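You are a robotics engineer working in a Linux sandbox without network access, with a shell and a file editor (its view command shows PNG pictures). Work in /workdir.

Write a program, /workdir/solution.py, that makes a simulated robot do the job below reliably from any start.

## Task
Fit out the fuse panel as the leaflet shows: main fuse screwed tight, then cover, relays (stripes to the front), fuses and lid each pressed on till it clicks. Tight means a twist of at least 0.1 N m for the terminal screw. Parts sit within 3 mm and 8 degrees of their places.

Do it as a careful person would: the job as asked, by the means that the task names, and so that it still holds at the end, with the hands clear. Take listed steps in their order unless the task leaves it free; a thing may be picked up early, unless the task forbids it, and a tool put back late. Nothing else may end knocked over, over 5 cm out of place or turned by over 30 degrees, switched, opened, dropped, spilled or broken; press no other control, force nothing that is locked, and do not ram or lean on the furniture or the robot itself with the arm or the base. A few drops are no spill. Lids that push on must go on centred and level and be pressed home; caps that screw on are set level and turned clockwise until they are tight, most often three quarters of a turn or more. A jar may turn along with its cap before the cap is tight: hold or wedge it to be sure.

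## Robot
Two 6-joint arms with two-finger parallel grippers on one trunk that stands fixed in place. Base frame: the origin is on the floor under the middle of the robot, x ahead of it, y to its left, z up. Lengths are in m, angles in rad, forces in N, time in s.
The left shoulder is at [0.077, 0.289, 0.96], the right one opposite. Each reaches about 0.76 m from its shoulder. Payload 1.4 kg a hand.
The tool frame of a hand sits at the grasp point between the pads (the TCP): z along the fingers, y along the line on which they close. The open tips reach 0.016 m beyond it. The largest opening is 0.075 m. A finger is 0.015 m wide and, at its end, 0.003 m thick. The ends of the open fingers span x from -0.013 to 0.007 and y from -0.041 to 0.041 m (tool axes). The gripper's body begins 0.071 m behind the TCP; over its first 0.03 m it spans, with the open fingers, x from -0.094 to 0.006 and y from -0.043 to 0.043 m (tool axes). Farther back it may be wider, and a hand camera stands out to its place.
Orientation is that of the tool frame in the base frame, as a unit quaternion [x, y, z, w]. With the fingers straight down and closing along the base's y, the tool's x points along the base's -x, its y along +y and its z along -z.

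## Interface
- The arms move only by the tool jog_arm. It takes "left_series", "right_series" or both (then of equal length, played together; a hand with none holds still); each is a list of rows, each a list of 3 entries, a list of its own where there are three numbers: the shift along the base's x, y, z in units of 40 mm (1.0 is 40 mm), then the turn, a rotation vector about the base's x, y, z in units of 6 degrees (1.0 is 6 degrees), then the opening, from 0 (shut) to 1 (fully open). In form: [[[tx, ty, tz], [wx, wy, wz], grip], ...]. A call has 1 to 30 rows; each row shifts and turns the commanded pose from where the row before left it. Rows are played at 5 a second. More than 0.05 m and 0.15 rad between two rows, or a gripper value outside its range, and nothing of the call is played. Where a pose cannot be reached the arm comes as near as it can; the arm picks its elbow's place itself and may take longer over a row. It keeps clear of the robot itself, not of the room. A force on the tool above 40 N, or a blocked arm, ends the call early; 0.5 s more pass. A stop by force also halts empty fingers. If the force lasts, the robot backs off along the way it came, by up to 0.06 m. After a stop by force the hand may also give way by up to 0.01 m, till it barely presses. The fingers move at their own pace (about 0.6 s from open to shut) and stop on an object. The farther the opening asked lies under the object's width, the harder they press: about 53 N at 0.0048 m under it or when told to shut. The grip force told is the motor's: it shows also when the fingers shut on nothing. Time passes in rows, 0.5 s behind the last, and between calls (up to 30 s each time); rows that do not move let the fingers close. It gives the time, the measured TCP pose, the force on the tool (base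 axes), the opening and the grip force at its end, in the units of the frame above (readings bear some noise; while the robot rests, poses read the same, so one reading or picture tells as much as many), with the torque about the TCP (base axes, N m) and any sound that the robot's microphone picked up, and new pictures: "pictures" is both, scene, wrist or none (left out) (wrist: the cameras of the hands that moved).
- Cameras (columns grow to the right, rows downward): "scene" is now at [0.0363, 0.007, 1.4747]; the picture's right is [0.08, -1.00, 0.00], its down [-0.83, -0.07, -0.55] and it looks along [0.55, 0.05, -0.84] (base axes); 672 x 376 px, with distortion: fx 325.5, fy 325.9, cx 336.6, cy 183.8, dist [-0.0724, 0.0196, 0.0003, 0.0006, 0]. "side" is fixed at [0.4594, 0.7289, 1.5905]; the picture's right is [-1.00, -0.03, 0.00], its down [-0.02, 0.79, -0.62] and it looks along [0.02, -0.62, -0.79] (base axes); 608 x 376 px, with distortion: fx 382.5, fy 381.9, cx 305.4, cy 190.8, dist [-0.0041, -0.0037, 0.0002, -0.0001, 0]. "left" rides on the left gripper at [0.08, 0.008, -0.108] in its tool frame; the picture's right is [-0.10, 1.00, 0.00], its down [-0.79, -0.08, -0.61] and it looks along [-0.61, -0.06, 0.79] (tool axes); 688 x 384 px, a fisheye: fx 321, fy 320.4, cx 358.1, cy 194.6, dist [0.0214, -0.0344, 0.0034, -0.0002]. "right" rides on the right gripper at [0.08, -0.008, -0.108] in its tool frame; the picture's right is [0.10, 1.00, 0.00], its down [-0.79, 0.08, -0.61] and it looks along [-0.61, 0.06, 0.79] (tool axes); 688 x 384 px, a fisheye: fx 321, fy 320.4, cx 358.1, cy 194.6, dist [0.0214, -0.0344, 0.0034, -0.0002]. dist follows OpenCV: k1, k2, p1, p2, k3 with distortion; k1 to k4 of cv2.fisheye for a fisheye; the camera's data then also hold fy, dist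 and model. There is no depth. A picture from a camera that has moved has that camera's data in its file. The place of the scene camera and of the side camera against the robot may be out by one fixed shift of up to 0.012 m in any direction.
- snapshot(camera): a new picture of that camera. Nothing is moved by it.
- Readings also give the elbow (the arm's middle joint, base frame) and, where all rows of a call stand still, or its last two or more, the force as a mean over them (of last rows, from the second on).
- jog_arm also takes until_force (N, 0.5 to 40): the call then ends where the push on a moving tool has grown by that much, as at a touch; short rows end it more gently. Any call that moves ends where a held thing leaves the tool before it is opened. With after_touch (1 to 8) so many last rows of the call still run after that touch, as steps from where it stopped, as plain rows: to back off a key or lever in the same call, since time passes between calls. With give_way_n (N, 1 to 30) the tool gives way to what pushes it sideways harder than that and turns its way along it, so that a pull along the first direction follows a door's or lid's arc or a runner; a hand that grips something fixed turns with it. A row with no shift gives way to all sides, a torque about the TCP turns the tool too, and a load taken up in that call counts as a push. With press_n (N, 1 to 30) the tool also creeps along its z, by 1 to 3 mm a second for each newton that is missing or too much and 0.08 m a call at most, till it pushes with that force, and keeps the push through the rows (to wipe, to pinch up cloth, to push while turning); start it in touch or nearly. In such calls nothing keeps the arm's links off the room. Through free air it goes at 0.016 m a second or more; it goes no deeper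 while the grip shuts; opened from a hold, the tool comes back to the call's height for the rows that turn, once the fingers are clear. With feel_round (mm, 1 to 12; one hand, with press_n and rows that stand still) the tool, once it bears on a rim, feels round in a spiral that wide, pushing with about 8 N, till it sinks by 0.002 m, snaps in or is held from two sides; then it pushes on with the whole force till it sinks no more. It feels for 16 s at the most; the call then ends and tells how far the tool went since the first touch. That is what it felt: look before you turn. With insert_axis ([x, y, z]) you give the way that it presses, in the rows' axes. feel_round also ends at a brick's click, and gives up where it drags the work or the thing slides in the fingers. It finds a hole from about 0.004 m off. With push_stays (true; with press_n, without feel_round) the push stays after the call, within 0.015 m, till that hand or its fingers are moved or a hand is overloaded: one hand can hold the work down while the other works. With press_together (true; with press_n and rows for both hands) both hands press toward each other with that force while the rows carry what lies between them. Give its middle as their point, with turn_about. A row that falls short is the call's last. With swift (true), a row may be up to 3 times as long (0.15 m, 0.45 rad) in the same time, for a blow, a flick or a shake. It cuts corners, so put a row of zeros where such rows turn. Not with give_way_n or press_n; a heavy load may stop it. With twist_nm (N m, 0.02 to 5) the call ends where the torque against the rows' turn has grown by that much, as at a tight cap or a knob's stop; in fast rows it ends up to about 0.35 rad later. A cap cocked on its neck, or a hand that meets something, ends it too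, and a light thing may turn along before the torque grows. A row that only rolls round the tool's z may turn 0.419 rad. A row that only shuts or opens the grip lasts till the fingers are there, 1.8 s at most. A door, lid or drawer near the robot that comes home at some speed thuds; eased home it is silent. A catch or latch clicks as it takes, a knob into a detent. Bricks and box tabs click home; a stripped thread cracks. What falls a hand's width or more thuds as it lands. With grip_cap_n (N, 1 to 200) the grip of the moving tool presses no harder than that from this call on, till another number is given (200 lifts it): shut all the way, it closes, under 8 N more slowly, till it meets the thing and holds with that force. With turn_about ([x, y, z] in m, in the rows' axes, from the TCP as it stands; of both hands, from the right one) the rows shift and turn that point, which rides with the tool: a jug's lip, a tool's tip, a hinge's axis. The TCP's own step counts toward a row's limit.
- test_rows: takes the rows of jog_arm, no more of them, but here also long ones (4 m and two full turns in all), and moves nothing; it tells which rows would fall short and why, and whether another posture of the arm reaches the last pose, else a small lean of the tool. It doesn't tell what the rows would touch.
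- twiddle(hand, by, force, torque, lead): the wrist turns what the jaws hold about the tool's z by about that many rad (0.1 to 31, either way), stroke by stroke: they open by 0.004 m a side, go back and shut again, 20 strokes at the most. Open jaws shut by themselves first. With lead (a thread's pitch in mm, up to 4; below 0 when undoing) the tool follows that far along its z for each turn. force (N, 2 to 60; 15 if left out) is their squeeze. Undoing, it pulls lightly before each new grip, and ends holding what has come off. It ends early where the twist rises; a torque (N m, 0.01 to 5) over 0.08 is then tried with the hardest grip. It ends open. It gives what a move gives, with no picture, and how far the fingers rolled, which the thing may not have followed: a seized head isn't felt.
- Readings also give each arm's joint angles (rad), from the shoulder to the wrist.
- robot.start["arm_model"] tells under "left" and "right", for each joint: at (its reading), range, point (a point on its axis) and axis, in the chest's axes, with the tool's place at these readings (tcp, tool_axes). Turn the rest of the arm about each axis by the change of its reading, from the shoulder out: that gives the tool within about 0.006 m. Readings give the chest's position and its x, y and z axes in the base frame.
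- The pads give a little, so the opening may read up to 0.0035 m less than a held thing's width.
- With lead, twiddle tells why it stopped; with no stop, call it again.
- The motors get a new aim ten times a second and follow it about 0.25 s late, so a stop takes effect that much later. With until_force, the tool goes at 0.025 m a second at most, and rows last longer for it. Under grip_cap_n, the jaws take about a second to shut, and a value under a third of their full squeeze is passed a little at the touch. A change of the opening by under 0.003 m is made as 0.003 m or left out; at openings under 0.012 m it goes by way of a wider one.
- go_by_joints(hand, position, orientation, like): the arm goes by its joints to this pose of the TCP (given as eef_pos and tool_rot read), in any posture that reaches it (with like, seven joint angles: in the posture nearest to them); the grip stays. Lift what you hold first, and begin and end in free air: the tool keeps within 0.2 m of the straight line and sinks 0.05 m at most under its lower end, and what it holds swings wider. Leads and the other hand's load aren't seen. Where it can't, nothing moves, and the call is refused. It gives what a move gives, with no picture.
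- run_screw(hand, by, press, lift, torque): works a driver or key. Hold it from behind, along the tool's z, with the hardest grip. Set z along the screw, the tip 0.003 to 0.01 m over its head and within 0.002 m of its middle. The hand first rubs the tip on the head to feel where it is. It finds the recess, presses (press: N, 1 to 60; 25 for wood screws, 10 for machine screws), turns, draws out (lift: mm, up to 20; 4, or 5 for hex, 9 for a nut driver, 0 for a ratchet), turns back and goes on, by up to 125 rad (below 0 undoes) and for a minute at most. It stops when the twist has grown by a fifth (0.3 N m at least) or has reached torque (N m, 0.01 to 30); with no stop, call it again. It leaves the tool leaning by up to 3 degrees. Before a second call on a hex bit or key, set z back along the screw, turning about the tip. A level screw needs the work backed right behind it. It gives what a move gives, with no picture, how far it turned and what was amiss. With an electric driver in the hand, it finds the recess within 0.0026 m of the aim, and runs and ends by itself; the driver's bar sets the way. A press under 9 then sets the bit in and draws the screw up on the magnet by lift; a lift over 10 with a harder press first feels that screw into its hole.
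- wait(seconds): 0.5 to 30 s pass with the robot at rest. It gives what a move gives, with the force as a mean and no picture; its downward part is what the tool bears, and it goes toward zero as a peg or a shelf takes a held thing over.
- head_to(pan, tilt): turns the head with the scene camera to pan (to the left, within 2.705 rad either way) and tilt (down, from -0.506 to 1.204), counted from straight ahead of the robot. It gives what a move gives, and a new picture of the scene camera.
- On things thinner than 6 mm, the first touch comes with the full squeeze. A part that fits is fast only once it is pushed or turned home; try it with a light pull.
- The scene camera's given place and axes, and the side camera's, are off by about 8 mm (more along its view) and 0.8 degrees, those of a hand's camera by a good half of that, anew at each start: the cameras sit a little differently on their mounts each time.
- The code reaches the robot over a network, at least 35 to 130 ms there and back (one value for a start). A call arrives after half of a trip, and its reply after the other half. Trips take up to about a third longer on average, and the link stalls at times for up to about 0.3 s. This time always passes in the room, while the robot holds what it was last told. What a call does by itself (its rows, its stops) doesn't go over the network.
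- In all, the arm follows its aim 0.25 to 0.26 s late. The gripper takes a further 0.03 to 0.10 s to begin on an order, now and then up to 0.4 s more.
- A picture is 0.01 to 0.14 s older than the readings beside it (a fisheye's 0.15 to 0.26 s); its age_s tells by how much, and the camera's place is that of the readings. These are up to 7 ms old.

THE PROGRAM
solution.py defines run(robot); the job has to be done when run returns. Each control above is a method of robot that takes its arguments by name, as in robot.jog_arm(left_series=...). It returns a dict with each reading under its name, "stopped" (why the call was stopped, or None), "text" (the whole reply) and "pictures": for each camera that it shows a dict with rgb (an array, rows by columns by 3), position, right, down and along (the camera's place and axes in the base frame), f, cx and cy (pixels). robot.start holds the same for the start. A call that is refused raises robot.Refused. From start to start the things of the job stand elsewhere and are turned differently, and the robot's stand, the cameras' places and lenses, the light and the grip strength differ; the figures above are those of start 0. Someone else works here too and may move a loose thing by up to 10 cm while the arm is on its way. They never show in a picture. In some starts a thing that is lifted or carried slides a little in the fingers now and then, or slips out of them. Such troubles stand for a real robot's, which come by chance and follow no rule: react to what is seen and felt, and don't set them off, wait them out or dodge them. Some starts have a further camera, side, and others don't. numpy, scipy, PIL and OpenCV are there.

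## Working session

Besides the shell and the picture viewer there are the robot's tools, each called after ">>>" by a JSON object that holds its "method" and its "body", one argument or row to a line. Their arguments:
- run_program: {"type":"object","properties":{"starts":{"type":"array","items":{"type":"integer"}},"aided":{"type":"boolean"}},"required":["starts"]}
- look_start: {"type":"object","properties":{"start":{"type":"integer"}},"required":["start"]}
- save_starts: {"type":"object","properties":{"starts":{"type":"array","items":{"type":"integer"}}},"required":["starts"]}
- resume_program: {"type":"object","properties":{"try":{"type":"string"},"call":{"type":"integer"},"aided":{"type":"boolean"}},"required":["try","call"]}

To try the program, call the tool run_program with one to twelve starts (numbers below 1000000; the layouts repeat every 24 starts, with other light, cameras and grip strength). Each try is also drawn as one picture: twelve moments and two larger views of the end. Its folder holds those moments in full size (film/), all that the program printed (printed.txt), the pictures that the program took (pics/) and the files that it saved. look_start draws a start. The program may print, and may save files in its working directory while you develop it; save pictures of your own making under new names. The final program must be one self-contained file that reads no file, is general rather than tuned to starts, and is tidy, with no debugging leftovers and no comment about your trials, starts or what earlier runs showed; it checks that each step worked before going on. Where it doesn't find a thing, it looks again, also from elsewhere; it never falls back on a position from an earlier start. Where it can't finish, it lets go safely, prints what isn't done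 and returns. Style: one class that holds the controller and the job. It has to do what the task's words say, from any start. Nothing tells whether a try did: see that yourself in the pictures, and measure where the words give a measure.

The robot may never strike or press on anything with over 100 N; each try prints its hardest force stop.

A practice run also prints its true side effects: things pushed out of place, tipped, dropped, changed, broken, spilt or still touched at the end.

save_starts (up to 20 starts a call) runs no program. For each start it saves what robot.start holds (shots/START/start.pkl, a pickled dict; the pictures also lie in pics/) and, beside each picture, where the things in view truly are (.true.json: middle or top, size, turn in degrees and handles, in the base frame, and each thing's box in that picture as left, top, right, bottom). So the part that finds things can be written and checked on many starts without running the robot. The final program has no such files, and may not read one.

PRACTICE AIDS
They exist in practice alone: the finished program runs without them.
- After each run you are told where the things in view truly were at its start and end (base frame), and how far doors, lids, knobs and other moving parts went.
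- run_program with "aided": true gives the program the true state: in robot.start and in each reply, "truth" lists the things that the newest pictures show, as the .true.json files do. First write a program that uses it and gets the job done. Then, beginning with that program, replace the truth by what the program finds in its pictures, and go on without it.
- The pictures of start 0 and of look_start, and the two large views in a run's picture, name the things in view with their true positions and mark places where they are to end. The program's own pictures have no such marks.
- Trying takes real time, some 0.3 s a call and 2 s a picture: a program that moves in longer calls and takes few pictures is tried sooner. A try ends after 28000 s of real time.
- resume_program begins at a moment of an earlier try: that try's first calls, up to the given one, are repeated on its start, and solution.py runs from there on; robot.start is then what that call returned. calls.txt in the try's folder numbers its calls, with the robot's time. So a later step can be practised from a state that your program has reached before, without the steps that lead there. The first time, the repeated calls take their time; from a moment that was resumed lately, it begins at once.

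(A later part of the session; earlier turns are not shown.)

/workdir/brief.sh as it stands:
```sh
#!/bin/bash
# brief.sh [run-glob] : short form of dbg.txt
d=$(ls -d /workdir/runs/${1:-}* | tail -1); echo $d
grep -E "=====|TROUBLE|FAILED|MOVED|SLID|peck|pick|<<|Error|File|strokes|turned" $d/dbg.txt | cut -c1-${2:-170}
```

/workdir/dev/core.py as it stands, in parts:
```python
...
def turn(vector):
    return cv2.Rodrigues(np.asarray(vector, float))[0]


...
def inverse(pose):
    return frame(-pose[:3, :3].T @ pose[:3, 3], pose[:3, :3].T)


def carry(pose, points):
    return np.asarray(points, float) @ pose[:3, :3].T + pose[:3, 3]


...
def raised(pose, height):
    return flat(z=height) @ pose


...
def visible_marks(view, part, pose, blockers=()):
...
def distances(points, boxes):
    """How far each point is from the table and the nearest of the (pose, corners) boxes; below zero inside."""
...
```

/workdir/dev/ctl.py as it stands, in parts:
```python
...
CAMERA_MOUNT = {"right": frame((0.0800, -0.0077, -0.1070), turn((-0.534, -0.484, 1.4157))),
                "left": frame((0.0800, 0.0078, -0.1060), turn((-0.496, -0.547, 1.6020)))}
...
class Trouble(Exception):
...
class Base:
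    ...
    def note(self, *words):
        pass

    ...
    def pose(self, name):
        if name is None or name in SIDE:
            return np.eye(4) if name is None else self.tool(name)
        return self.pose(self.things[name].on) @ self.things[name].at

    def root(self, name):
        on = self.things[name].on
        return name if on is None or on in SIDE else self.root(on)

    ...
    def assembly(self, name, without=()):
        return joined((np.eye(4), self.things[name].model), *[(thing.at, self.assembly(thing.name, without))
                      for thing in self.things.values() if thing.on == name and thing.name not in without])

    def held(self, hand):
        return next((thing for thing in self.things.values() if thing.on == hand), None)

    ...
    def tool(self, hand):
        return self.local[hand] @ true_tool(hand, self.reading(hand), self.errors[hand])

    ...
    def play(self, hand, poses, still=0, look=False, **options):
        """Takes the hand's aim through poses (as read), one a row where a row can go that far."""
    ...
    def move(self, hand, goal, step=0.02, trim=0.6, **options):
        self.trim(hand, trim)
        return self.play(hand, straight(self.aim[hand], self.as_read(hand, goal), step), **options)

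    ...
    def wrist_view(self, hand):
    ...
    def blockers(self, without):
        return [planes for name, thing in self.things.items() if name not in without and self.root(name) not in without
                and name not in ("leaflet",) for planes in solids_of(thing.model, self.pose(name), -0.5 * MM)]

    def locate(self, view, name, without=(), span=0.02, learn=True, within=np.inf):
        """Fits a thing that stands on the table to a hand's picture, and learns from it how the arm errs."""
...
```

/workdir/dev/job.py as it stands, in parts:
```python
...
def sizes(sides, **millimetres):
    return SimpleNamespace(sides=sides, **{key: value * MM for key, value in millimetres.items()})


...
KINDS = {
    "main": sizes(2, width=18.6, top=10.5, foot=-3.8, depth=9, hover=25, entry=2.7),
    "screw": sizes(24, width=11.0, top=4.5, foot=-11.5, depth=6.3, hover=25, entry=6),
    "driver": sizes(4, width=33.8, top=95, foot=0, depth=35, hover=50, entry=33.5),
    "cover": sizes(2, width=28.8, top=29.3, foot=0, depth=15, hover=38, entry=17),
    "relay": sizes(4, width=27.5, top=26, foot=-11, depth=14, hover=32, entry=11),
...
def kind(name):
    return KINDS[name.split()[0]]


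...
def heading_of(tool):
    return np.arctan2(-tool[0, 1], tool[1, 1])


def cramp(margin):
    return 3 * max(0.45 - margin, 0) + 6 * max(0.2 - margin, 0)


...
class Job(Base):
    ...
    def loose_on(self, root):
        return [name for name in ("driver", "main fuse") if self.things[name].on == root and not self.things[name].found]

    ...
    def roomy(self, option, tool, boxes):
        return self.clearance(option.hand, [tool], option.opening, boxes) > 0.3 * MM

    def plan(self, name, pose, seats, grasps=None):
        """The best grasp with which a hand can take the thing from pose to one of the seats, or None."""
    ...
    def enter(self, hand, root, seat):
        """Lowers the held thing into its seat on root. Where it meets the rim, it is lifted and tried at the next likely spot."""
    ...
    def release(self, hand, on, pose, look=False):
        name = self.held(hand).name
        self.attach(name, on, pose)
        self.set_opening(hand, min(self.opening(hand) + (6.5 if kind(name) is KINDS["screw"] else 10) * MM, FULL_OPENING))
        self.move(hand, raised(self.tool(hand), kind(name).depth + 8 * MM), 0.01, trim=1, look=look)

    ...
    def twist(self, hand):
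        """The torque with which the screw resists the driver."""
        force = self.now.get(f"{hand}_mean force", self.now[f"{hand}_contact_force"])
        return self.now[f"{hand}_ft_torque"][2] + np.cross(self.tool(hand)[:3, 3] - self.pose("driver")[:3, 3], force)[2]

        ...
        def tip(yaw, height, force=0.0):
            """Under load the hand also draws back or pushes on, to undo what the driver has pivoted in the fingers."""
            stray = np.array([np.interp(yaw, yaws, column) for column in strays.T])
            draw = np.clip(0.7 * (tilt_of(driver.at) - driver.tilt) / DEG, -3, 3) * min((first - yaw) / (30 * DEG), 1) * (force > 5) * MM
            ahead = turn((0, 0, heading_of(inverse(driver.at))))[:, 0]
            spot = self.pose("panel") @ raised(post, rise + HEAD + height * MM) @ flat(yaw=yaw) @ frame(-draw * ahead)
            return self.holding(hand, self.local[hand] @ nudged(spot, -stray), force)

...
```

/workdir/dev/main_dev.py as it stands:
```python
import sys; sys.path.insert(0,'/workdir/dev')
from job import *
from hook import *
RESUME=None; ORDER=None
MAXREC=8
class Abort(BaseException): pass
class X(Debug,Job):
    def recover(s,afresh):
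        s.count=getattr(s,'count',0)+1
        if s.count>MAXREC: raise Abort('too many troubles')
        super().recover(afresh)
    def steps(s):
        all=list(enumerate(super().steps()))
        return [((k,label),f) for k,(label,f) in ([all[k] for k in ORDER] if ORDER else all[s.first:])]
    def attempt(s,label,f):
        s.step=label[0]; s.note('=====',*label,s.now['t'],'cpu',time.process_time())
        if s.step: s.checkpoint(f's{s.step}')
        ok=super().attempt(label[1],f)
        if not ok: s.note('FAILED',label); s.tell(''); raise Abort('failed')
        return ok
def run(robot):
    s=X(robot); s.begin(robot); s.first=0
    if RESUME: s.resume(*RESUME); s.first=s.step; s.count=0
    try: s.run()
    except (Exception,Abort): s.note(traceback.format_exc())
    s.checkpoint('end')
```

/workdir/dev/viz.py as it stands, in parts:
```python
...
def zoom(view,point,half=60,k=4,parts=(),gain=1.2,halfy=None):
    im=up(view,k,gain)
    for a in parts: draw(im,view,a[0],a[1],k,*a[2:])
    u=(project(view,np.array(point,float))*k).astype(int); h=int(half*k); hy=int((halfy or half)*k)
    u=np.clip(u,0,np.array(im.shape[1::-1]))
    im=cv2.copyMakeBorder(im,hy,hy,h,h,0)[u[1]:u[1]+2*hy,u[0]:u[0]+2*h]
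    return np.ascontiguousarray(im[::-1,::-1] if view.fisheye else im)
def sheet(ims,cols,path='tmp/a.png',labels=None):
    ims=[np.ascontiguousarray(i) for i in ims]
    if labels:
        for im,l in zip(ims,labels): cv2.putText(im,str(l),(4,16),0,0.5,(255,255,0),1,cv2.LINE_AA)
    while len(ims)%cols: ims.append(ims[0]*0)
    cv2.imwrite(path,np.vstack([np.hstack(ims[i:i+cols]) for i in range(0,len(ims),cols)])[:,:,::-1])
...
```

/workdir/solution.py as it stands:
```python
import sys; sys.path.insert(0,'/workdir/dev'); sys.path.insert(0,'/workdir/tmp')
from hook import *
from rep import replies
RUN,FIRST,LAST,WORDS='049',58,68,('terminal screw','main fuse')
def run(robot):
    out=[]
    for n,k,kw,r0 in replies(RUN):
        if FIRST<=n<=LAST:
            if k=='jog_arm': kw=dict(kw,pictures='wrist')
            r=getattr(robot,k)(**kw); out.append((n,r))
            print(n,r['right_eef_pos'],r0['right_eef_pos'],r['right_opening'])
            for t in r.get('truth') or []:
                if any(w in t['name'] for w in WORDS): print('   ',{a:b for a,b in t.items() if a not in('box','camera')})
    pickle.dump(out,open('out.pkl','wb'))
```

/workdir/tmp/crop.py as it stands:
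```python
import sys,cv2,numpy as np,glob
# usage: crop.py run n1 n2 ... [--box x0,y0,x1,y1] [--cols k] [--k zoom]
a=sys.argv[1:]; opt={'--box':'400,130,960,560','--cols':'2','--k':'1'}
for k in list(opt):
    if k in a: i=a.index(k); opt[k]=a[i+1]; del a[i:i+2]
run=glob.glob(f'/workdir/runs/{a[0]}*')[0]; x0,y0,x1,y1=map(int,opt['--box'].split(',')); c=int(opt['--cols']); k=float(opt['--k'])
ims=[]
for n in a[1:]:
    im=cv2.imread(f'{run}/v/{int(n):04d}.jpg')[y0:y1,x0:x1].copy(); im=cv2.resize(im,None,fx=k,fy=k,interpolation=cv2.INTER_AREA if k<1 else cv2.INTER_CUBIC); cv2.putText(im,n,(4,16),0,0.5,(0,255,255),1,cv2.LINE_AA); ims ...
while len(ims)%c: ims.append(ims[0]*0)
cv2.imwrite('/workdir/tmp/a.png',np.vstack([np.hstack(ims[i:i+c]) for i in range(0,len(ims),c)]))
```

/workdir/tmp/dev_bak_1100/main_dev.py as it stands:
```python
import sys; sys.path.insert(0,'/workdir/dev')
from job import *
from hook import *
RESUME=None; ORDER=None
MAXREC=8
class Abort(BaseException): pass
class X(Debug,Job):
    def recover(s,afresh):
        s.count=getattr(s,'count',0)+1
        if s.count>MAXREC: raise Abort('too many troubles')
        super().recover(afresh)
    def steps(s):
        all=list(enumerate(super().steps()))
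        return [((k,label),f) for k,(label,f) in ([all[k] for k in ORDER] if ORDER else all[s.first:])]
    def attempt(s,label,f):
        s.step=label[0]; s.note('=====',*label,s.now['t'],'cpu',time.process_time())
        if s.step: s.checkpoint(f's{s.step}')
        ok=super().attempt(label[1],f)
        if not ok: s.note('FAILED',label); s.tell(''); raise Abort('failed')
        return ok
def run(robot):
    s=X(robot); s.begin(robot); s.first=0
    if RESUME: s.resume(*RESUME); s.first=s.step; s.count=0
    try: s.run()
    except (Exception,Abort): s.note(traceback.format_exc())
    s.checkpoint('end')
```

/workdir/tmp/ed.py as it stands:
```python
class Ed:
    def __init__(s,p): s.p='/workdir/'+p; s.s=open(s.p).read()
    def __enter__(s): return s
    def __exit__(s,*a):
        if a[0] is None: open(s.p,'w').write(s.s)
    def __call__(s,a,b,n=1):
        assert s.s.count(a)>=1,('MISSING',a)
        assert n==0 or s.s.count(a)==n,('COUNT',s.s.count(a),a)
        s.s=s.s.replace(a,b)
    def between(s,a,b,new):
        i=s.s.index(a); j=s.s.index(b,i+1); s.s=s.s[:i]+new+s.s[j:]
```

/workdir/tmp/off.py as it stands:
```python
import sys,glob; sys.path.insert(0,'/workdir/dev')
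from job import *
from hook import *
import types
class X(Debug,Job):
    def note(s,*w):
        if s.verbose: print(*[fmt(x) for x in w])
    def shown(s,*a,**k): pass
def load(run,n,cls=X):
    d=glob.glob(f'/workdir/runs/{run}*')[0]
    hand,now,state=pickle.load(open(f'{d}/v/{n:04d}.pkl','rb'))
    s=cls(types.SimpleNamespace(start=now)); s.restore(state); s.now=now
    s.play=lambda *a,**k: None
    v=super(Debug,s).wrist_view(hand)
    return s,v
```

```bash
cd /workdir; python - <<'E'
import sys; sys.path.insert(0,'tmp')
from ed import Ed
with Ed('dev/ctl.py') as e:
    e('''        if fit.match < (0.52 if name == "panel" and shift > 5 * MM else 0.44) or fit.count < 30 or shift > within:''',
      '''        enough = 0.36 if shift < 3 * MM and fit.count > 80 else 0.52 if name == "panel" and shift > 5 * MM else 0.44
        if fit.match < enough or fit.count < 30 or shift > within:''')
    e('''            learnt += self.locate(self.wrist_view(hand), "panel", span=0.05 if learnt < 2 else 0.02)''',
      '''            learnt += self.locate(self.wrist_view(hand), "panel", self.loose_on("panel"), 0.05 if learnt < 2 else 0.02)''')
with Ed('dev/job.py') as e:
    e('''def sizes(sides, **millimetres):
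    return SimpleNamespace(sides=sides, **{key: value * MM for key, value in millimetres.items()})
''','''def sizes(sides, play=0.7, stray=1.2, **millimetres):
    return SimpleNamespace(sides=sides, play=play * MM, stray=stray * MM, **{key: value * MM for key, value in millimetres.items()})
''')
    e('''# take it, and the heights over its seat at which it first hovers and at which it sticks if amiss.''',
      '''# take it, the heights over its seat at which it first hovers and at which it sticks if amiss, its play in the seat,
# and how far it may stray along the fingers unseen.''')
    e("foot=-11.5, depth=6.3, hover=25, entry=6),","foot=-11.5, depth=7.4, hover=25, entry=6, play=1.1, stray=2.8),")
    e('''            if self.held(hand) and len(visible_marks(view, self.assembly(root, loose), self.pose(root), self.blockers([root]))) < 55:''',
      '''            if len(visible_marks(view, self.assembly(root, loose), self.pose(root), self.blockers([root]))) < 55:''')
    e('''            if self.roomy(option, pose @ option.grasp, boxes):
                for seat in seats:''','''            if self.roomy(option, pose @ option.grasp, boxes):
                eye, top = carry(pose @ option.grasp, CAMERA_MOUNT[option.hand][:3, 3]), carry(pose, (0, 0, kind(name).top))
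                blind = distances(np.linspace(eye, top, 16)[:12] + (0, 0, 0.02), boxes).min() < 8 * MM
                for seat in seats:''')
    e("cost = option.cost + cramp(margin)\n","cost = option.cost + cramp(margin) + 0.6 * blind\n")
    e('''                         for height in np.linspace(min(size.depth, 0.015), -0.5 * MM, 4)])
''','''                         for height in np.linspace(min(size.depth, 0.015), -0.5 * MM, 4)], look=size is KINDS["screw"])
        if size is KINDS["screw"]:
            self.centre_on(hand, name, plan.grasp)
''')
    e('''    def holding(self, hand, pose, force=0.0):''','''    def centre_on(self, hand, name, grasp):
        """Brings the open fingers, as the camera shows them, evenly round a thing that one of them alone would tip."""
        for count in range(4):
            self.locate(self.wrist_view(hand), self.root(name), self.loose_on(self.root(name)), learn=False, within=4 * MM)
            off = gap(self.tool(hand), self.pose(name) @ grasp)[:3] @ turn((0, 0, heading_of(self.tool(hand))))
            self.note("centre", off / MM)
            if count == 3 or (np.abs(off) < np.array([1.2, 0.7, 0.9]) * MM).all():
                return
            self.move(hand, self.pose(name) @ grasp, trim=1, still=2, look=True)

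    def holding(self, hand, pose, force=0.0):''')
    e('''        spots = np.mgrid[-3:3.1:0.25, -3:3.1:0.25].reshape(2, -1).T * MM
        odds = (1 + (spots ** 2).sum(1) / MM ** 2) ** -2
        for attempt in range(3):''','''        spots = np.mgrid[-6:6.1:0.25, -6:6.1:0.25].reshape(2, -1).T * MM
        axes = turn((0, 0, heading_of(inverse(self.things[name].at))))[:2, :2]
        odds = (1 + ((spots @ axes / (size.stray, 0.9 * MM)) ** 2).sum(1)) ** -2
        for attempt in range(4):''')
    e('''                odds *= 1 - 0.9 * np.exp(-(np.linalg.norm(spots - off[:2], axis=1) / (0.7 * MM)) ** 4)
''','''                for tried, weight in ((off[:2], 0.92), (spot, 0.45)):
                    odds *= 1 - weight * np.exp(-(np.linalg.norm(spots - tried, axis=1) / size.play) ** 4)
''')
    e('''        self.release(hand, "panel", self.enter(hand, "panel", seat), look=True)
''','''        place = self.enter(hand, "panel", seat)
        self.play(hand, [self.holding(hand, raised(place, -0.5 * MM), force) for force in (3, 0)])
        self.release(hand, "panel", place, look=True)
''')
    e('''            self.note("turned", (first - yaw) / DEG, "twist", self.twist(hand), height / MM)
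''','''            self.note("turned", (first - yaw) / DEG, "twist", self.twist(hand), height / MM)
            if height < -8 * MM and seen is None:
                self.play(hand, [tip(yaw, height) for height in (0, 6, 12, 18)])
                raise Trouble(f"the screwdriver does not meet the {name}")
''')
E
cat > tmp/pecksim.py <<'E'
import numpy as np
rng=np.random.default_rng(0)
def sim(err,stray,play,lat=0.9,cap=1.0):
    spots=np.mgrid[-6:6.1:0.25,-6:6.1:0.25].reshape(2,-1).T
    odds=(1+((spots/(stray,lat))**2).sum(1))**-2
    for k in range(40):
        spot=spots[odds.argmax()]; off=spot+rng.normal(0,0.6,2)
        if np.linalg.norm(off-err)<cap: return k+1
        seen=off+rng.normal(0,0.2,2)
        for t,w in((seen,0.92),(spot,0.45)): odds*=1-w*np.exp(-(np.linalg.norm(spots-t,axis=1)/play)**4)
    return 41
for stray,play,lat in((2.8,1.1,0.9),(3.5,1.1,0.7),(4,1.2,0.6)):
  print(stray,play,lat,[np.percentile([sim(np.array(e),stray,play,lat) for _ in range(40)],[50,85]).round().tolist() for e in((0,0),(2,0),(4,0),(5.5,0),(0,2),(3,1.5))])
E
python tmp/pecksim.py; grep -h "turned" runs/04*/dbg.txt | awk '{print $NF}' | sort -n | awk '{a[NR]=$1} END{for(i=1;i<=NR;i+=int(NR/30)) printf "%s ",a[i]; print ""}'
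```

```text
2.8 1.1 0.9 [[1.0, 2.0], [3.0, 5.0], [8.0, 14.0], [15.0, 24.0], [20.0, 32.0], [14.0, 31.0]]
3.5 1.1 0.7 [[1.0, 1.0], [2.0, 4.0], [7.0, 10.0], [12.0, 17.0], [28.0, 40.0], [24.0, 29.0]]
4 1.2 0.6 [[1.0, 5.0], [3.0, 6.0], [6.0, 10.0], [10.0, 15.0], [28.0, 40.0], [16.0, 32.0]]
-11.44 -10.31 -9.36 -8.14 -7.05 -6.27 -5.83 -5.44 -5.26 -5.17 -5.08 -4.93 -4.84 -4.74 -4.55 -4.45 -4.33 -4.21 -4.05 -3.90 -3.79 -3.69 -3.59 -3.46 -3.31 -3.06 -2.87 -2.64 -2.49 -2.18 9.98 
```

```bash
cd /workdir; sed -i 's/play=1.1, stray=2.8/play=1.1, stray=3.2/' dev/job.py; cp dev/main_dev.py solution.py; cd tmp; timeout 500 python dry.py 4 2>&1 | tail -30
```

```text
4 m*[50,45,m0.42,0.56,0.06]R40 sR50 sR40 DR45:112/128 cR35 rR63 rR40 rR35 rR25 fL25 fL25 fL30 fL30 fL15 fL15 fL15 fL20 lL35 [] 14s
```

>>> {"method": "run_program", "body": {
  "starts": [28]
}}

```text
start 28: the program ran to its end; ended at 1285 s after 403 calls; force stops 0; side effects: relay is still touched; picture: runs/051_start28/film.png
truly, at the start (base frame, m): main fuse middle [0.676, -0.053, 0.763], turned -95.0 degrees; green fuse middle [0.475, 0.275, 0.771], turned -90.0 degrees; yellow fuse middle [0.426, 0.311, 0.771], turned -90.0 degrees; red fuse middle [0.427, 0.203, 0.771], turned -90.0 degrees; orange fuse middle [0.475, 0.239, 0.771], turned -90.0 degrees; blue fuse middle [0.427, 0.275, 0.771], turned -90.0 degrees; orange fuse middle [0.474, 0.311, 0.771], turned -90.0 degrees; yellow fuse middle [0.475, 0.203, 0.771], turned -90.0 degrees; green fuse middle [0.427, 0.239, 0.771], turned -90.0 degrees; blue relay middle [0.509, -0.198, 0.773], turned -179.0 degrees; white relay middle [0.455, -0.138, 0.773], turned -89.0 degrees; white relay middle [0.507, -0.138, 0.773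], turned -89.0 degrees; brown relay middle [0.457, -0.198, 0.773], turned 1.0 degrees; terminal screw middle [0.649, -0.109, 0.76], turned -95.0 degrees; terminal screw middle [0.693, -0.113, 0.76], turned -95.0 degrees; terminal cover middle [0.656, -0.198, 0.755], turned -112.0 degrees
truly, at the end (base frame, m): main fuse middle [0.565, -0.053, 0.787], turned -90.0 degrees; green fuse middle [0.475, 0.275, 0.771], turned -90.0 degrees; yellow fuse middle [0.426, 0.311, 0.771], turned -90.0 degrees; red fuse middle [0.427, 0.203, 0.771], turned -90.0 degrees; orange fuse middle [0.475, 0.239, 0.771], turned -90.0 degrees; blue fuse middle [0.427, 0.275, 0.771], turned -90.0 degrees; orange fuse middle [0.474, 0.311, 0.771], turned -90.0 degrees; yellow fuse middle [0.475, 0.203, 0.771], turned -90.0 degrees; green fuse middle [0.427, 0.239, 0.771], turned -90.0 degrees; blue relay middle [0.589, 0.036, 0.778], turned -90.0 degrees; white relay middle [0.542, 0.035, 0.796], turned -90.0 degrees; white relay middle [0.589, -0.01, 0.778], turned -90.0 degrees; brown relay middle [0.457, -0.198, 0.773], turned 1.0 degrees; terminal screw middle [0.54, -0.053, 0.782], turned -113.0 degrees; terminal screw middle [0.591, -0.053, 0.782], turned -123.0 degrees; terminal cover middle [0.565, -0.053, 0.785], turned -90.0 degrees
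a white relay: the relay 10 does not go into its place
a white relay: the relay 10 does not go into its place
a white relay: the relay 10 sticks in the relay rack
a white relay: the relay 10 does not go into its place
a white relay: the relay 10 does not go into its place
```

```bash
cd /workdir; ./brief.sh 051 170 | head -150
```

```text
/workdir/runs/051_start28
[0] ===== 0 finding the parts 0.00 cpu 0.61
[6] ===== 1 laying the main fuse 12.10 cpu 4.51
[11] pick main fuse right tilt 53.00 heading 39.31 margin 0.52
[21] pick main fuse right tilt 40.00 heading 30.00 margin 0.56
[29] peck [0.00 0.00] [0.00 0.00] [ 2.52 -0.34 -0.57] 
[32] ===== 2 starting screw 0 74.20 cpu 18.38
[32] pick screw 0 right tilt 50.00 heading 24.76 margin 0.54
[40] peck [0.00 0.00] [0.00 0.00] [-0.68 -0.40  0.08] 
[44] ===== 3 starting screw 1 99.50 cpu 24.02
[44] pick screw 1 right tilt 40.00 heading 9.57 margin 0.55
[52] peck [0.00 0.00] [0.00 0.00] [-0.11  0.19 -0.14] 
[56] ===== 4 tightening screw 0 122.10 cpu 27.12
[57] pick driver right tilt 45.00 heading 3.44 margin 0.50
[62] strokes 104.00 from 73.41
[68] turned 98.00 twist 0.0376 -4.51
[71] turned 98.00 twist 0.0271 -4.68
[73] turned 98.00 twist 0.0669 -4.74
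[75] turned 98.00 twist -0.0037 -4.96
[77] turned 98.00 twist 0.0476 -4.59
[79] turned 98.00 twist 0.0242 -4.44
[81] turned 98.00 twist -0.0242 -4.99
[83] turned 98.00 twist 0.0655 -4.38
[85] turned 98.00 twist 0.0831 -5.00
[87] turned 98.00 twist 0.0133 -7.28
[89] turned 98.00 twist 0.0651 -4.85
[91] turned 98.00 twist 0.0248 -3.84
[93] turned 98.00 twist 0.0175 -2.98
[95] turned 98.00 twist 0.0387 -3.29
[97] turned 98.00 twist 0.0622 -2.54
[99] turned 98.00 twist 0.0259 -4.44
[101] turned 98.00 twist 0.0238 -4.32
[103] turned 98.00 twist -0.0033 -14.16
[106] turned 98.00 twist 0.0540 -4.78
[108] turned 98.00 twist 0.0535 -3.93
[110] turned 98.00 twist -0.0044 -4.16
[112] turned 98.00 twist 0.0140 -4.50
[114] turned 98.00 twist 0.0522 -4.61
[116] turned 98.00 twist 0.0435 -5.44
[118] turned 98.00 twist 0.0556 -4.95
[120] turned 98.00 twist -0.0128 -4.98
[122] turned 98.00 twist 0.0232 -4.93
[124]    << jog_arm 362.30 stopped in row 18 (right hand): the torque grew by the amount asked; the commanded pose is now the measured one stopped in row 18 (right hand):
[124] turned 90.78 twist -0.0256 -2.72
[133]    << jog_arm 379.40 stopped in row 5 (right hand): the torque grew by the amount asked; the commanded pose is now the measured one stopped in row 5 (right hand): t
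[133] turned 12.73 twist 0.0141 -2.54
[136] ===== 5 tightening screw 1 383.60 cpu 74.66
[136] strokes 128.00 from 75.68
[142] turned 98.00 twist 0.0073 -3.59
[144] turned 98.00 twist 0.0214 -2.39
[146] turned 98.00 twist 0.0239 -3.52
[148] turned 98.00 twist -0.0118 -12.75
[150]    << jog_arm 428.20 stopped in row 4 (right hand): the torque grew by the amount asked; the commanded pose is now the measured one stopped in row 4 (right hand): t
[150] turned 2.05 twist 0.0128 -2.32
[156] turned 98.00 twist 0.0591 -1.07
[158] turned 98.00 twist 0.0087 -13.21
[160] turned 98.00 twist 0.0383 -2.57
[162] turned 98.00 twist 0.0132 -3.30
[164] turned 98.00 twist 0.0233 -2.90
[166] turned 98.00 twist 0.0319 -2.86
[168] turned 98.00 twist 0.0361 -2.76
[170] turned 98.00 twist 0.0534 -3.06
[172] turned 98.00 twist 0.0530 -2.76
[174] turned 98.00 twist 0.0917 -2.18
[176] turned 98.00 twist 0.0307 -2.95
[178] turned 98.00 twist 0.0362 -3.00
[180] turned 98.00 twist 0.0537 -2.86
[182] turned 98.00 twist 0.0333 -3.07
[184] turned 98.00 twist 0.0184 -3.37
[186] turned 98.00 twist 0.0439 -3.23
[188] turned 98.00 twist 0.0278 -3.44
[190] turned 98.00 twist 0.0387 -3.12
[192] turned 98.00 twist 0.0100 -3.04
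[194] turned 98.00 twist 0.0200 -3.56
[196] turned 98.00 twist 0.0322 -3.71
[198]    << jog_arm 594.10 stopped in row 17 (right hand): the torque grew by the amount asked; the commanded pose is now the measured one stopped in row 17 (right hand):
[198] turned 85.73 twist -0.0152 -2.23
[204] ===== 6 putting the screwdriver back 601.90 cpu 103.16
[208] peck [0.00 0.00] [0.00 0.00] [-0.61 -0.43 28.76] 
[211] ===== 7 the cover 618.70 cpu 105.10
[212] pick cover right tilt 35.00 heading -21.95 margin 0.16
[220] peck [0.00 0.00] [0.00 0.00] [ 1.55 -0.48 10.43] 
[223]    << jog_arm 641.30  heard: snap
[226] ===== 8 a blue relay 644.80 cpu 108.04
[227] pick relay 01 right tilt 63.00 heading 1.01 margin 0.50
[235] peck [0.00 0.00] [0.00 0.00] [-0.76  0.65  6.45] 
[239]    << jog_arm 679.10  heard: snap
[242] ===== 9 a white relay 683.10 cpu 118.15
[242] pick relay 00 right tilt 40.00 heading 1.30 margin 1.07
[250] peck [0.00 0.00] [0.00 0.00] [-0.81 -0.10  6.80] 
[253]    << jog_arm 704.90  heard: snap
[256] ===== 10 a white relay 708.00 cpu 120.86
[256] pick relay 10 right tilt 40.00 heading 1.22 margin 0.84
[262] SLID [-4.90  0.10 -1.58] [-0.13 12.07  0.01]
[264] peck [0.00 0.00] [0.00 0.00] [ 1.34  0.66 10.60] 
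[265] peck [0.00 0.00] [-0.94 -0.46] [ 0.52  0.30 10.61] 
[266] peck [-0.75  0.00] [-1.30 -0.67] [-2.13 -0.60 10.26] 
[267] peck [ 0.75 -0.50] [-0.34 -0.25] [ 1.10  1.40 10.61] 
[268] peck [-0.25 -0.75] [-0.58 -1.25] [-1.29 -0.52 10.28] 
[269] peck [-0.25  0.75] [ 0.15 -1.41] [ 0.44  1.46 10.58] 
[272] peck [-0.75  0.25] [0.00 0.00] [-0.30  1.06 10.53] 
[273] peck [ 0.75 -0.50] [-0.32 -0.57] [ 2.62 -0.12 10.58] 
[274] peck [-0.25 -0.75] [-1.32 -0.83] [ 0.54 -1.77 10.58] 
[275] peck [ 1.50 -0.25] [-1.87 -0.11] [ 2.33  0.03 10.60] 
[276] peck [-1.50  0.50] [-2.45 -0.31] [-0.99 -1.34 10.33] 
[277] peck [-0.75  0.25] [-2.82  0.69] [-2.71  0.80 10.06] 
[280] peck [ 0.75 -0.50] [0.00 0.00] [ 2.17  1.01 10.57] 
[281] peck [-0.25 -0.75] [-0.99 -1.00] [ 0.25 -1.41 10.44] 
[282] peck [0.00 0.00] [-1.34 -0.54] [ 1.15 -0.26 10.53] 
[283] peck [-1.25  1.00] [-2.15 -0.35] [-0.06 -1.40 10.41] 
[284] peck [ 1.25 -1.25] [-2.98  0.65] [-0.33 -0.61 10.55] 
[285] peck [-1.75  0.25] [-1.98  0.20] [-2.02  0.14 10.06] 
[288] peck [-0.75  0.25] [0.00 0.00] [-0.32 -0.17 10.43] 
[289] peck [ 2.00 -1.00] [-0.30  0.30] [ 3.54 -1.28 10.55] 
[290] peck [-0.75  1.75] [-1.30  0.49] [ 1.04  0.07 10.64] 
[291] peck [-1.25  1.00] [-2.30  1.49] [-1.07 -1.27 10.32] 
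[292] peck [ 1.25 -1.25] [-2.42  2.49] [-0.28 -0.01 10.46] 
[293] peck [0.50 0.75] [-1.42  1.63] [ 0.99  1.24 10.60] 
[294] TROUBLE a white relay the relay 10 does not go into its place 
[298] peck [0.00 0.00] [0.00 0.00] [ 2.78  0.80 10.67] 
[299] peck [0.00 0.00] [-1.00 -0.56] [ 0.41 -1.44 10.50] 
[300] peck [-0.75  0.00] [-1.28  0.44] [-0.77 -0.13 10.51] 
[301] peck [0.75 0.00] [-1.27  0.53] [ 0.47  1.42 10.53] 
[302] peck [-0.25  0.75] [-1.07 -0.46] [-0.07  0.36 10.53] 
[303] peck [ 0.00 -0.75] [-1.19 -0.19] [-0.27 -0.60 10.41] 
[306] peck [0.75 0.00] [0.00 0.00] [ 0.79  0.76 10.61] 
[307] peck [ 1.00 -0.75] [-0.03 -0.53] [-0.32 -0.30 10.53] 
[308] peck [-1.00  0.75] [ 0.89 -0.85] [-1.68 -0.20 10.26] 
[309] peck [1.50 0.00] [ 1.37 -0.18] [ 3.20  1.54 10.60] 
[310] peck [-1.00 -1.00] [ 0.37 -1.18] [-0.71 -1.59 10.36] 
[311] peck [ 1.00 -0.75] [ 0.17 -0.77] [ 0.58 -0.06 10.52] 
[314] peck [-1.00  0.75] [0.00 0.00] [-0.35  1.21 10.60] 
[315] peck [1.75 0.75] [-0.46 -0.32] [ 0.75  3.60 10.65] 
[316] peck [1.50 0.00] [ 0.24 -1.32] [ 2.87  1.52 10.70] 
[317] peck [-1.75  0.75] [-0.72 -2.32] [-1.69 -1.13 10.30] 
[318] peck [ 2.00 -0.75] [-0.76 -1.32] [ 2.22  0.72 10.70] 
[319] peck [-1.25  1.50] [-0.91 -2.32] [-0.59 -1.56 10.52] 
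[322] peck [ 1.00 -0.75] [0.00 0.00] [ 1.06  1.47 10.68] 
[323] peck [-2.50  0.25] [-0.05 -1.00] [-0.94  0.20 10.49] 
[324] peck [ 1.50 -1.50] [-1.05 -0.97] [ 2.54  0.58 10.69] 
[325] peck [1.50 0.00] [-1.77 -1.97] [ 1.73  1.07 10.71] 
[326] peck [-1.75  0.75] [-1.94 -2.71] [-1.06 -1.08 10.32] 
[327] peck [-2.50 -0.75] [-2.42 -1.71] [-2.32 -1.02 10.09] 
[328] TROUBLE a white relay the relay 10 does not go into its place 
[334] peck [0.00 0.00] [0.00 0.00] [-1.61 -1.24  7.09] 
[335]    << jog_arm 1007.80 stopped in row 5 (right hand): the force on the tool changed by as much as was asked; the commanded pose now lies on the row's line, as far al
[335] TROUBLE a white relay the relay 10 sticks in the relay rack 
[339] peck [0.00 0.00] [0.00 0.00] [ 2.94  1.36 10.72] 
[340] peck [0.00 0.00] [-1.00 -0.95] [ 1.25  0.05 10.75] 
[341] peck [-0.75  0.00] [-1.88 -0.99] [-0.73 -1.35 10.46] 
```

```bash
cd /workdir; grep -E "^\[(25[6-9]|26[0-5]|270|271|29[4-7]|32[89]|33[0-8])\]" runs/051_start28/dbg.txt | grep -v shift | cut -c1-200; python tmp/crop.py 051 258 262 263 264 --box 420,250,940,640 --cols 2 --k 1.2 && echo ok
```

```text
[256] ===== 10 a white relay 708.00 cpu 120.86
[256] CHECKPOINT s10 call 256 t 708.00 real 3063.05
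[256] pick relay 10 right tilt 40.00 heading 1.22 margin 0.84
[256] travel room 23.28 lift 0.0150
[257] locate relay rack 0.71 273 [ 0.40 -1.07 -0.08] [ 0.13 -0.00 -0.17]
[258] locate relay rack 0.66 263 [-0.38 -0.39 -0.33] [ 0.14 -0.01  0.04]
[260] shut t 715.90 tip [-108.32 -198.92   12.04] F [-0.13 -0.05  1.46] M [0.00 0.00 0.01] open 27.30 58.10
[260] hold relay 10 [0.95 0.57 0.27] [-0.25 -0.01  0.27]
[261] travel room 28.39 lift 0.0500
[262] locate panel 0.73 422 [ 0.08 -0.41 -0.10] [ 0.17  0.09 -0.13]
[262] fit relay 10 0.38 39 [-0.00 -0.14  0.18 -0.01 -0.00  0.01]
[262] fit relay 10 0.81 48 [-4.90 -0.00 -1.41 -0.05 12.07  0.02]
[262] SLID [-4.90  0.10 -1.58] [-0.13 12.07  0.01]
[262] off seat [-4.62  0.56 32.51] [-0.10 12.19  0.46] F [ 0.40  0.40 -0.40] 721.00
[263] locate panel 0.59 314 [-1.02  1.13  0.35] [-0.05 -0.02  0.03]
[263] fit relay 10 0.69 41 [-0.01  0.04  0.01 -0.01  0.02 -0.00]
[263] fit relay 10 0.74 44 [-1.04  0.03  0.06 -0.01  0.12 -0.01]
[263] off seat [ 0.69 -3.03 12.12] [-0.07  0.27 -0.25] F [ 0.20  0.40 -0.90] 722.80
[264] locate panel 0.51 290 [-1.18  0.61 -2.08] [-0.05  0.04  0.05]
[264] off seat [ 1.34  0.66 10.60] [ 0.03 -0.45 -0.21] F [-1.40 -1.40  6.10] 727.10
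[264] peck [0.00 0.00] [0.00 0.00] [ 1.34  0.66 10.60] 
[265] locate panel 0.53 284 [-0.92  0.43 -1.83] [-0.16  0.08  0.04]
[265] off seat [ 0.52  0.30 10.61] [ 0.10 -0.59 -0.09] F [0.10 0.70 4.30] 732.50
[265] peck [0.00 0.00] [-0.94 -0.46] [ 0.52  0.30 10.61] 
[271] locate panel 0.59 339 [ 0.23 -0.48  0.14] [ 0.09  0.04 -0.07]
[271] fit relay 10 0.81 48 [ 0.00  0.05  0.06 -0.00  0.02 -0.00]
[271] fit relay 10 0.81 49 [-0.03  0.05  0.06 -0.03  0.14  0.00]
[271] off seat [-0.87  1.44 16.11] [-0.10 -0.01  0.16] F [ 0.10  0.40 -0.10] 756.90
[294] TROUBLE a white relay the relay 10 does not go into its place 
[296] locate panel 0.66 391 [ 0.59 -0.87 -0.15] [-0.02  0.00 -0.13]
[296] fit relay 10 0.79 47 [-0.01 -0.09  0.05  0.00 -0.00  0.00]
[296] fit relay 10 0.81 48 [-0.18 -0.09  0.06  0.03  0.00 -0.00]
[296] off seat [-0.38 -0.64 35.09] [ 0.25  0.16 -0.02] F [-0.40  0.30 -0.10] 859.30
[297] locate panel 0.60 342 [ 0.27 -0.60 -0.04] [-0.02  0.03 -0.09]
[297] fit relay 10 0.76 45 [-0.01  0.04  0.00  0.01 -0.00 -0.00]
[297] fit relay 10 0.77 46 [-0.35  0.03  0.03  0.04  0.02 -0.01]
[297] off seat [ 0.58 -0.14 16.10] [ 0.25  0.12 -0.06] F [-0.70  0.10  0.90] 861.20
[328] TROUBLE a white relay the relay 10 does not go into its place 
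[329] travel room 32.59 lift 0.0150
[331] survey stand [ 0.42 -0.33] -14.90 0.81
[331] survey fuse rack [0.44 0.26] 0.00 0.59
[331] survey relay rack [ 0.47 -0.18] 7.09 0.88
[331] survey tray [ 0.67 -0.06] -5.83 0.81
[331] survey lid [0.65 0.35] 6.00 0.81
[331] travel room 36.53 lift 0.10
[332] locate relay rack 0.71 178 [0.31 0.07 0.10] [ 0.03 -0.06 -0.06]
[332] fit relay 10 0.78 47 [ 0.00 -0.12  0.08 -0.00  0.03  0.00]
[332] fit relay 10 0.83 50 [ 0.30 -0.18  0.05  0.01  0.18  0.00]
[332] off seat [-1.83  1.01 32.52] [-0.05  0.38  0.70] F [0.00 0.70 1.00] 1001.30
[333] locate relay rack 0.62 181 [-1.19  0.68 -0.11] [ 0.08 -0.01  0.00]
[333] fit relay 10 0.83 49 [ 0.01 -0.14 -0.05 -0.02  0.01  0.01]
[333] fit relay 10 0.81 48 [ 0.12 -0.15 -0.07 -0.04  0.06  0.01]
[333] off seat [ 0.83 -0.28 14.26] [-0.12  0.10  0.45] F [ 0.50 -0.70  0.70] 1002.90
[334] locate relay rack 0.63 185 [-0.70  0.50 -0.57] [0.03 0.05 0.16]
[334] off seat [-1.61 -1.24  7.09] [ 0.18  0.39 -0.23] F [-1.40 -1.00  4.50] 1005.60
[334] peck [0.00 0.00] [0.00 0.00] [-1.61 -1.24  7.09] 
[335]    << jog_arm 1007.80 stopped in row 5 (right hand): the force on the tool changed by as much as was asked; the commanded pose now lies on the row's line, as far along as the tool got stopped in
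[335] off seat [ 2.50 -0.97  6.99] [-0.07 -0.94 -0.56] F [0.20 0.80 1.10] 1007.80
[335] TROUBLE a white relay the relay 10 sticks in the relay rack 
[336] travel room 28.39 lift 0.0300
[337] locate panel 0.65 389 [-0.40  0.58 -0.11] [-0.01 -0.05  0.02]
[337] fit relay 10 0.73 43 [-0.02  0.00  0.00 -0.01  0.00 -0.00]
[337] fit relay 10 0.78 47 [-1.00 -0.04  0.08 -0.02  0.11 -0.00]
[337] off seat [-1.12 -0.34 33.26] [-0.02  0.53  0.35] F [ 0.00 -0.40  1.30] 1013.00
[338] locate panel 0.60 335 [-0.56  0.98 -0.00] [-0.02 -0.02  0.04]
[338] fit relay 10 0.77 46 [-0.02  0.12 -0.02  0.01  0.00 -0.01]
[338] fit relay 10 0.77 47 [-0.39  0.15  0.02  0.02  0.03 -0.01]
[338] off seat [-0.51  0.20 14.54] [0.00 0.50 0.33] F [0.10 0.00 0.00] 1014.70
ok
```

View /workdir/tmp/a.png

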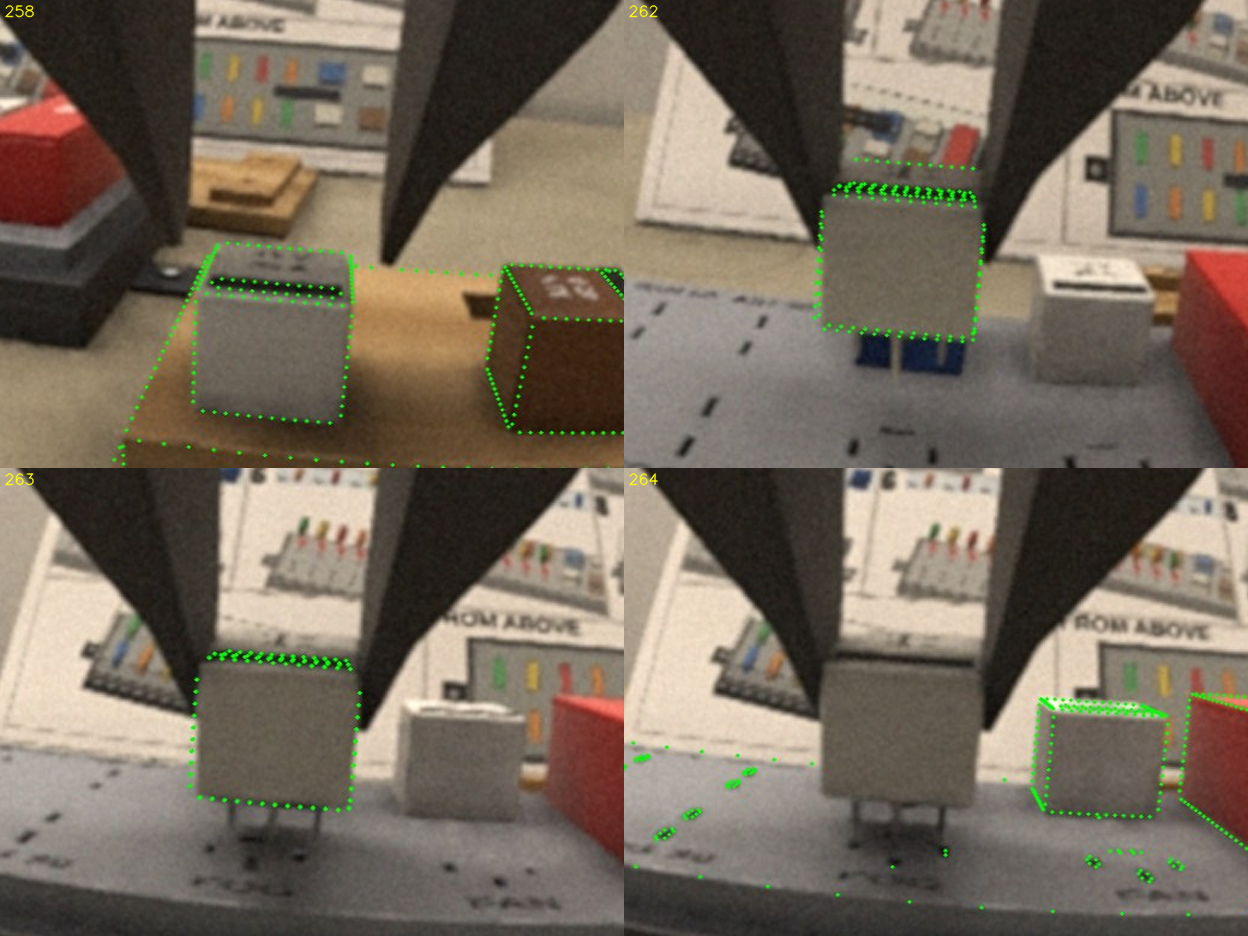

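```bash
cd /workdir/tmp; cat ../dev/viz.py; cat > hz.py <<'E'
from off import *
import sys
def tile(run,n,poses=None,k=5,half=55,halfy=62):
    s,v=load(run,n); th=s.held(v.hand); P=s.pose(th.name)
    return s,v,th,P
if __name__=='__main__':
    ims=[]
    for a in sys.argv[1:]:
        run,n=a.split('/'); s,v,th,P=tile(run,int(n))
        ims.append(zoom(v,carry(P,(0,0,0.008)),55,5,[(th.model,P)],halfy=65))
    sheet(ims,min(len(ims),3),'a.png')
E
python hz.py 051/248 051/262 051/263 051/233 051/296 051/332 && echo ok
```

```text
from core import *
import pickle, json
def up(view,k=2.0,gain=1.2):
    return np.ascontiguousarray(np.clip(cv2.resize(view.rgb,None,fx=k,fy=k,interpolation=cv2.INTER_CUBIC)*gain,0,255).astype(np.uint8))
def draw(im,view,part,pose,k=2.0,col=(0,255,0),blockers=()):
    m=visible_marks(view,part,pose,blockers)
    for u in project(view,carry(pose,m[:,:3])):
        cv2.circle(im,tuple(int(round(v*16)) for v in (u+.5)*k-.5),int(16*min(1.5,max(1,k/3.5))),col,-1,cv2.LINE_AA,4)
    return im
def zoom(view,point,half=60,k=4,parts=(),gain=1.2,halfy=None):
    im=up(view,k,gain)
    for a in parts: draw(im,view,a[0],a[1],k,*a[2:])
    u=(project(view,np.array(point,float))*k).astype(int); h=int(half*k); hy=int((halfy or half)*k)
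    u=np.clip(u,0,np.array(im.shape[1::-1]))
    im=cv2.copyMakeBorder(im,hy,hy,h,h,0)[u[1]:u[1]+2*hy,u[0]:u[0]+2*h]
    return np.ascontiguousarray(im[::-1,::-1] if view.fisheye else im)
def sheet(ims,cols,path='tmp/a.png',labels=None):
    ims=[np.ascontiguousarray(i) for i in ims]
    if labels:
        for im,l in zip(ims,labels): cv2.putText(im,str(l),(4,16),0,0.5,(255,255,0),1,cv2.LINE_AA)
    while len(ims)%cols: ims.append(ims[0]*0)
    cv2.imwrite(path,np.vstack([np.hstack(ims[i:i+cols]) for i in range(0,len(ims),cols)])[:,:,::-1])
def ortho(view,pose,z,size,res):
    a=np.arange(size[0]/2,-size[0]/2,-res); b=np.arange(size[1]/2,-size[1]/2,-res)
    A,B=np.meshgrid(a,b,indexing='ij')
    return sample(view.rgb,project(view,carry(pose,np.stack([A,B,A*0+z],-1))))
def grid(im,size,res,step=0.005):
    im=np.ascontiguousarray(np.clip(im,0,255).astype(np.uint8))
    for a in np.arange(-0.2,0.2001,step):
        for b in np.arange(-0.2,0.2001,step):
            big=abs(a/step/4-round(a/step/4))<.01 and abs(b/step/4-round(b/step/4))<.01
            cv2.circle(im,(int(round((size[1]/2-b)/res)),int(round((size[0]/2-a)/res))),2 if big else 0,(255,0,0) if abs(a)+abs(b)<1e-6 else (0,255,255),-1)
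    return im
ok
```

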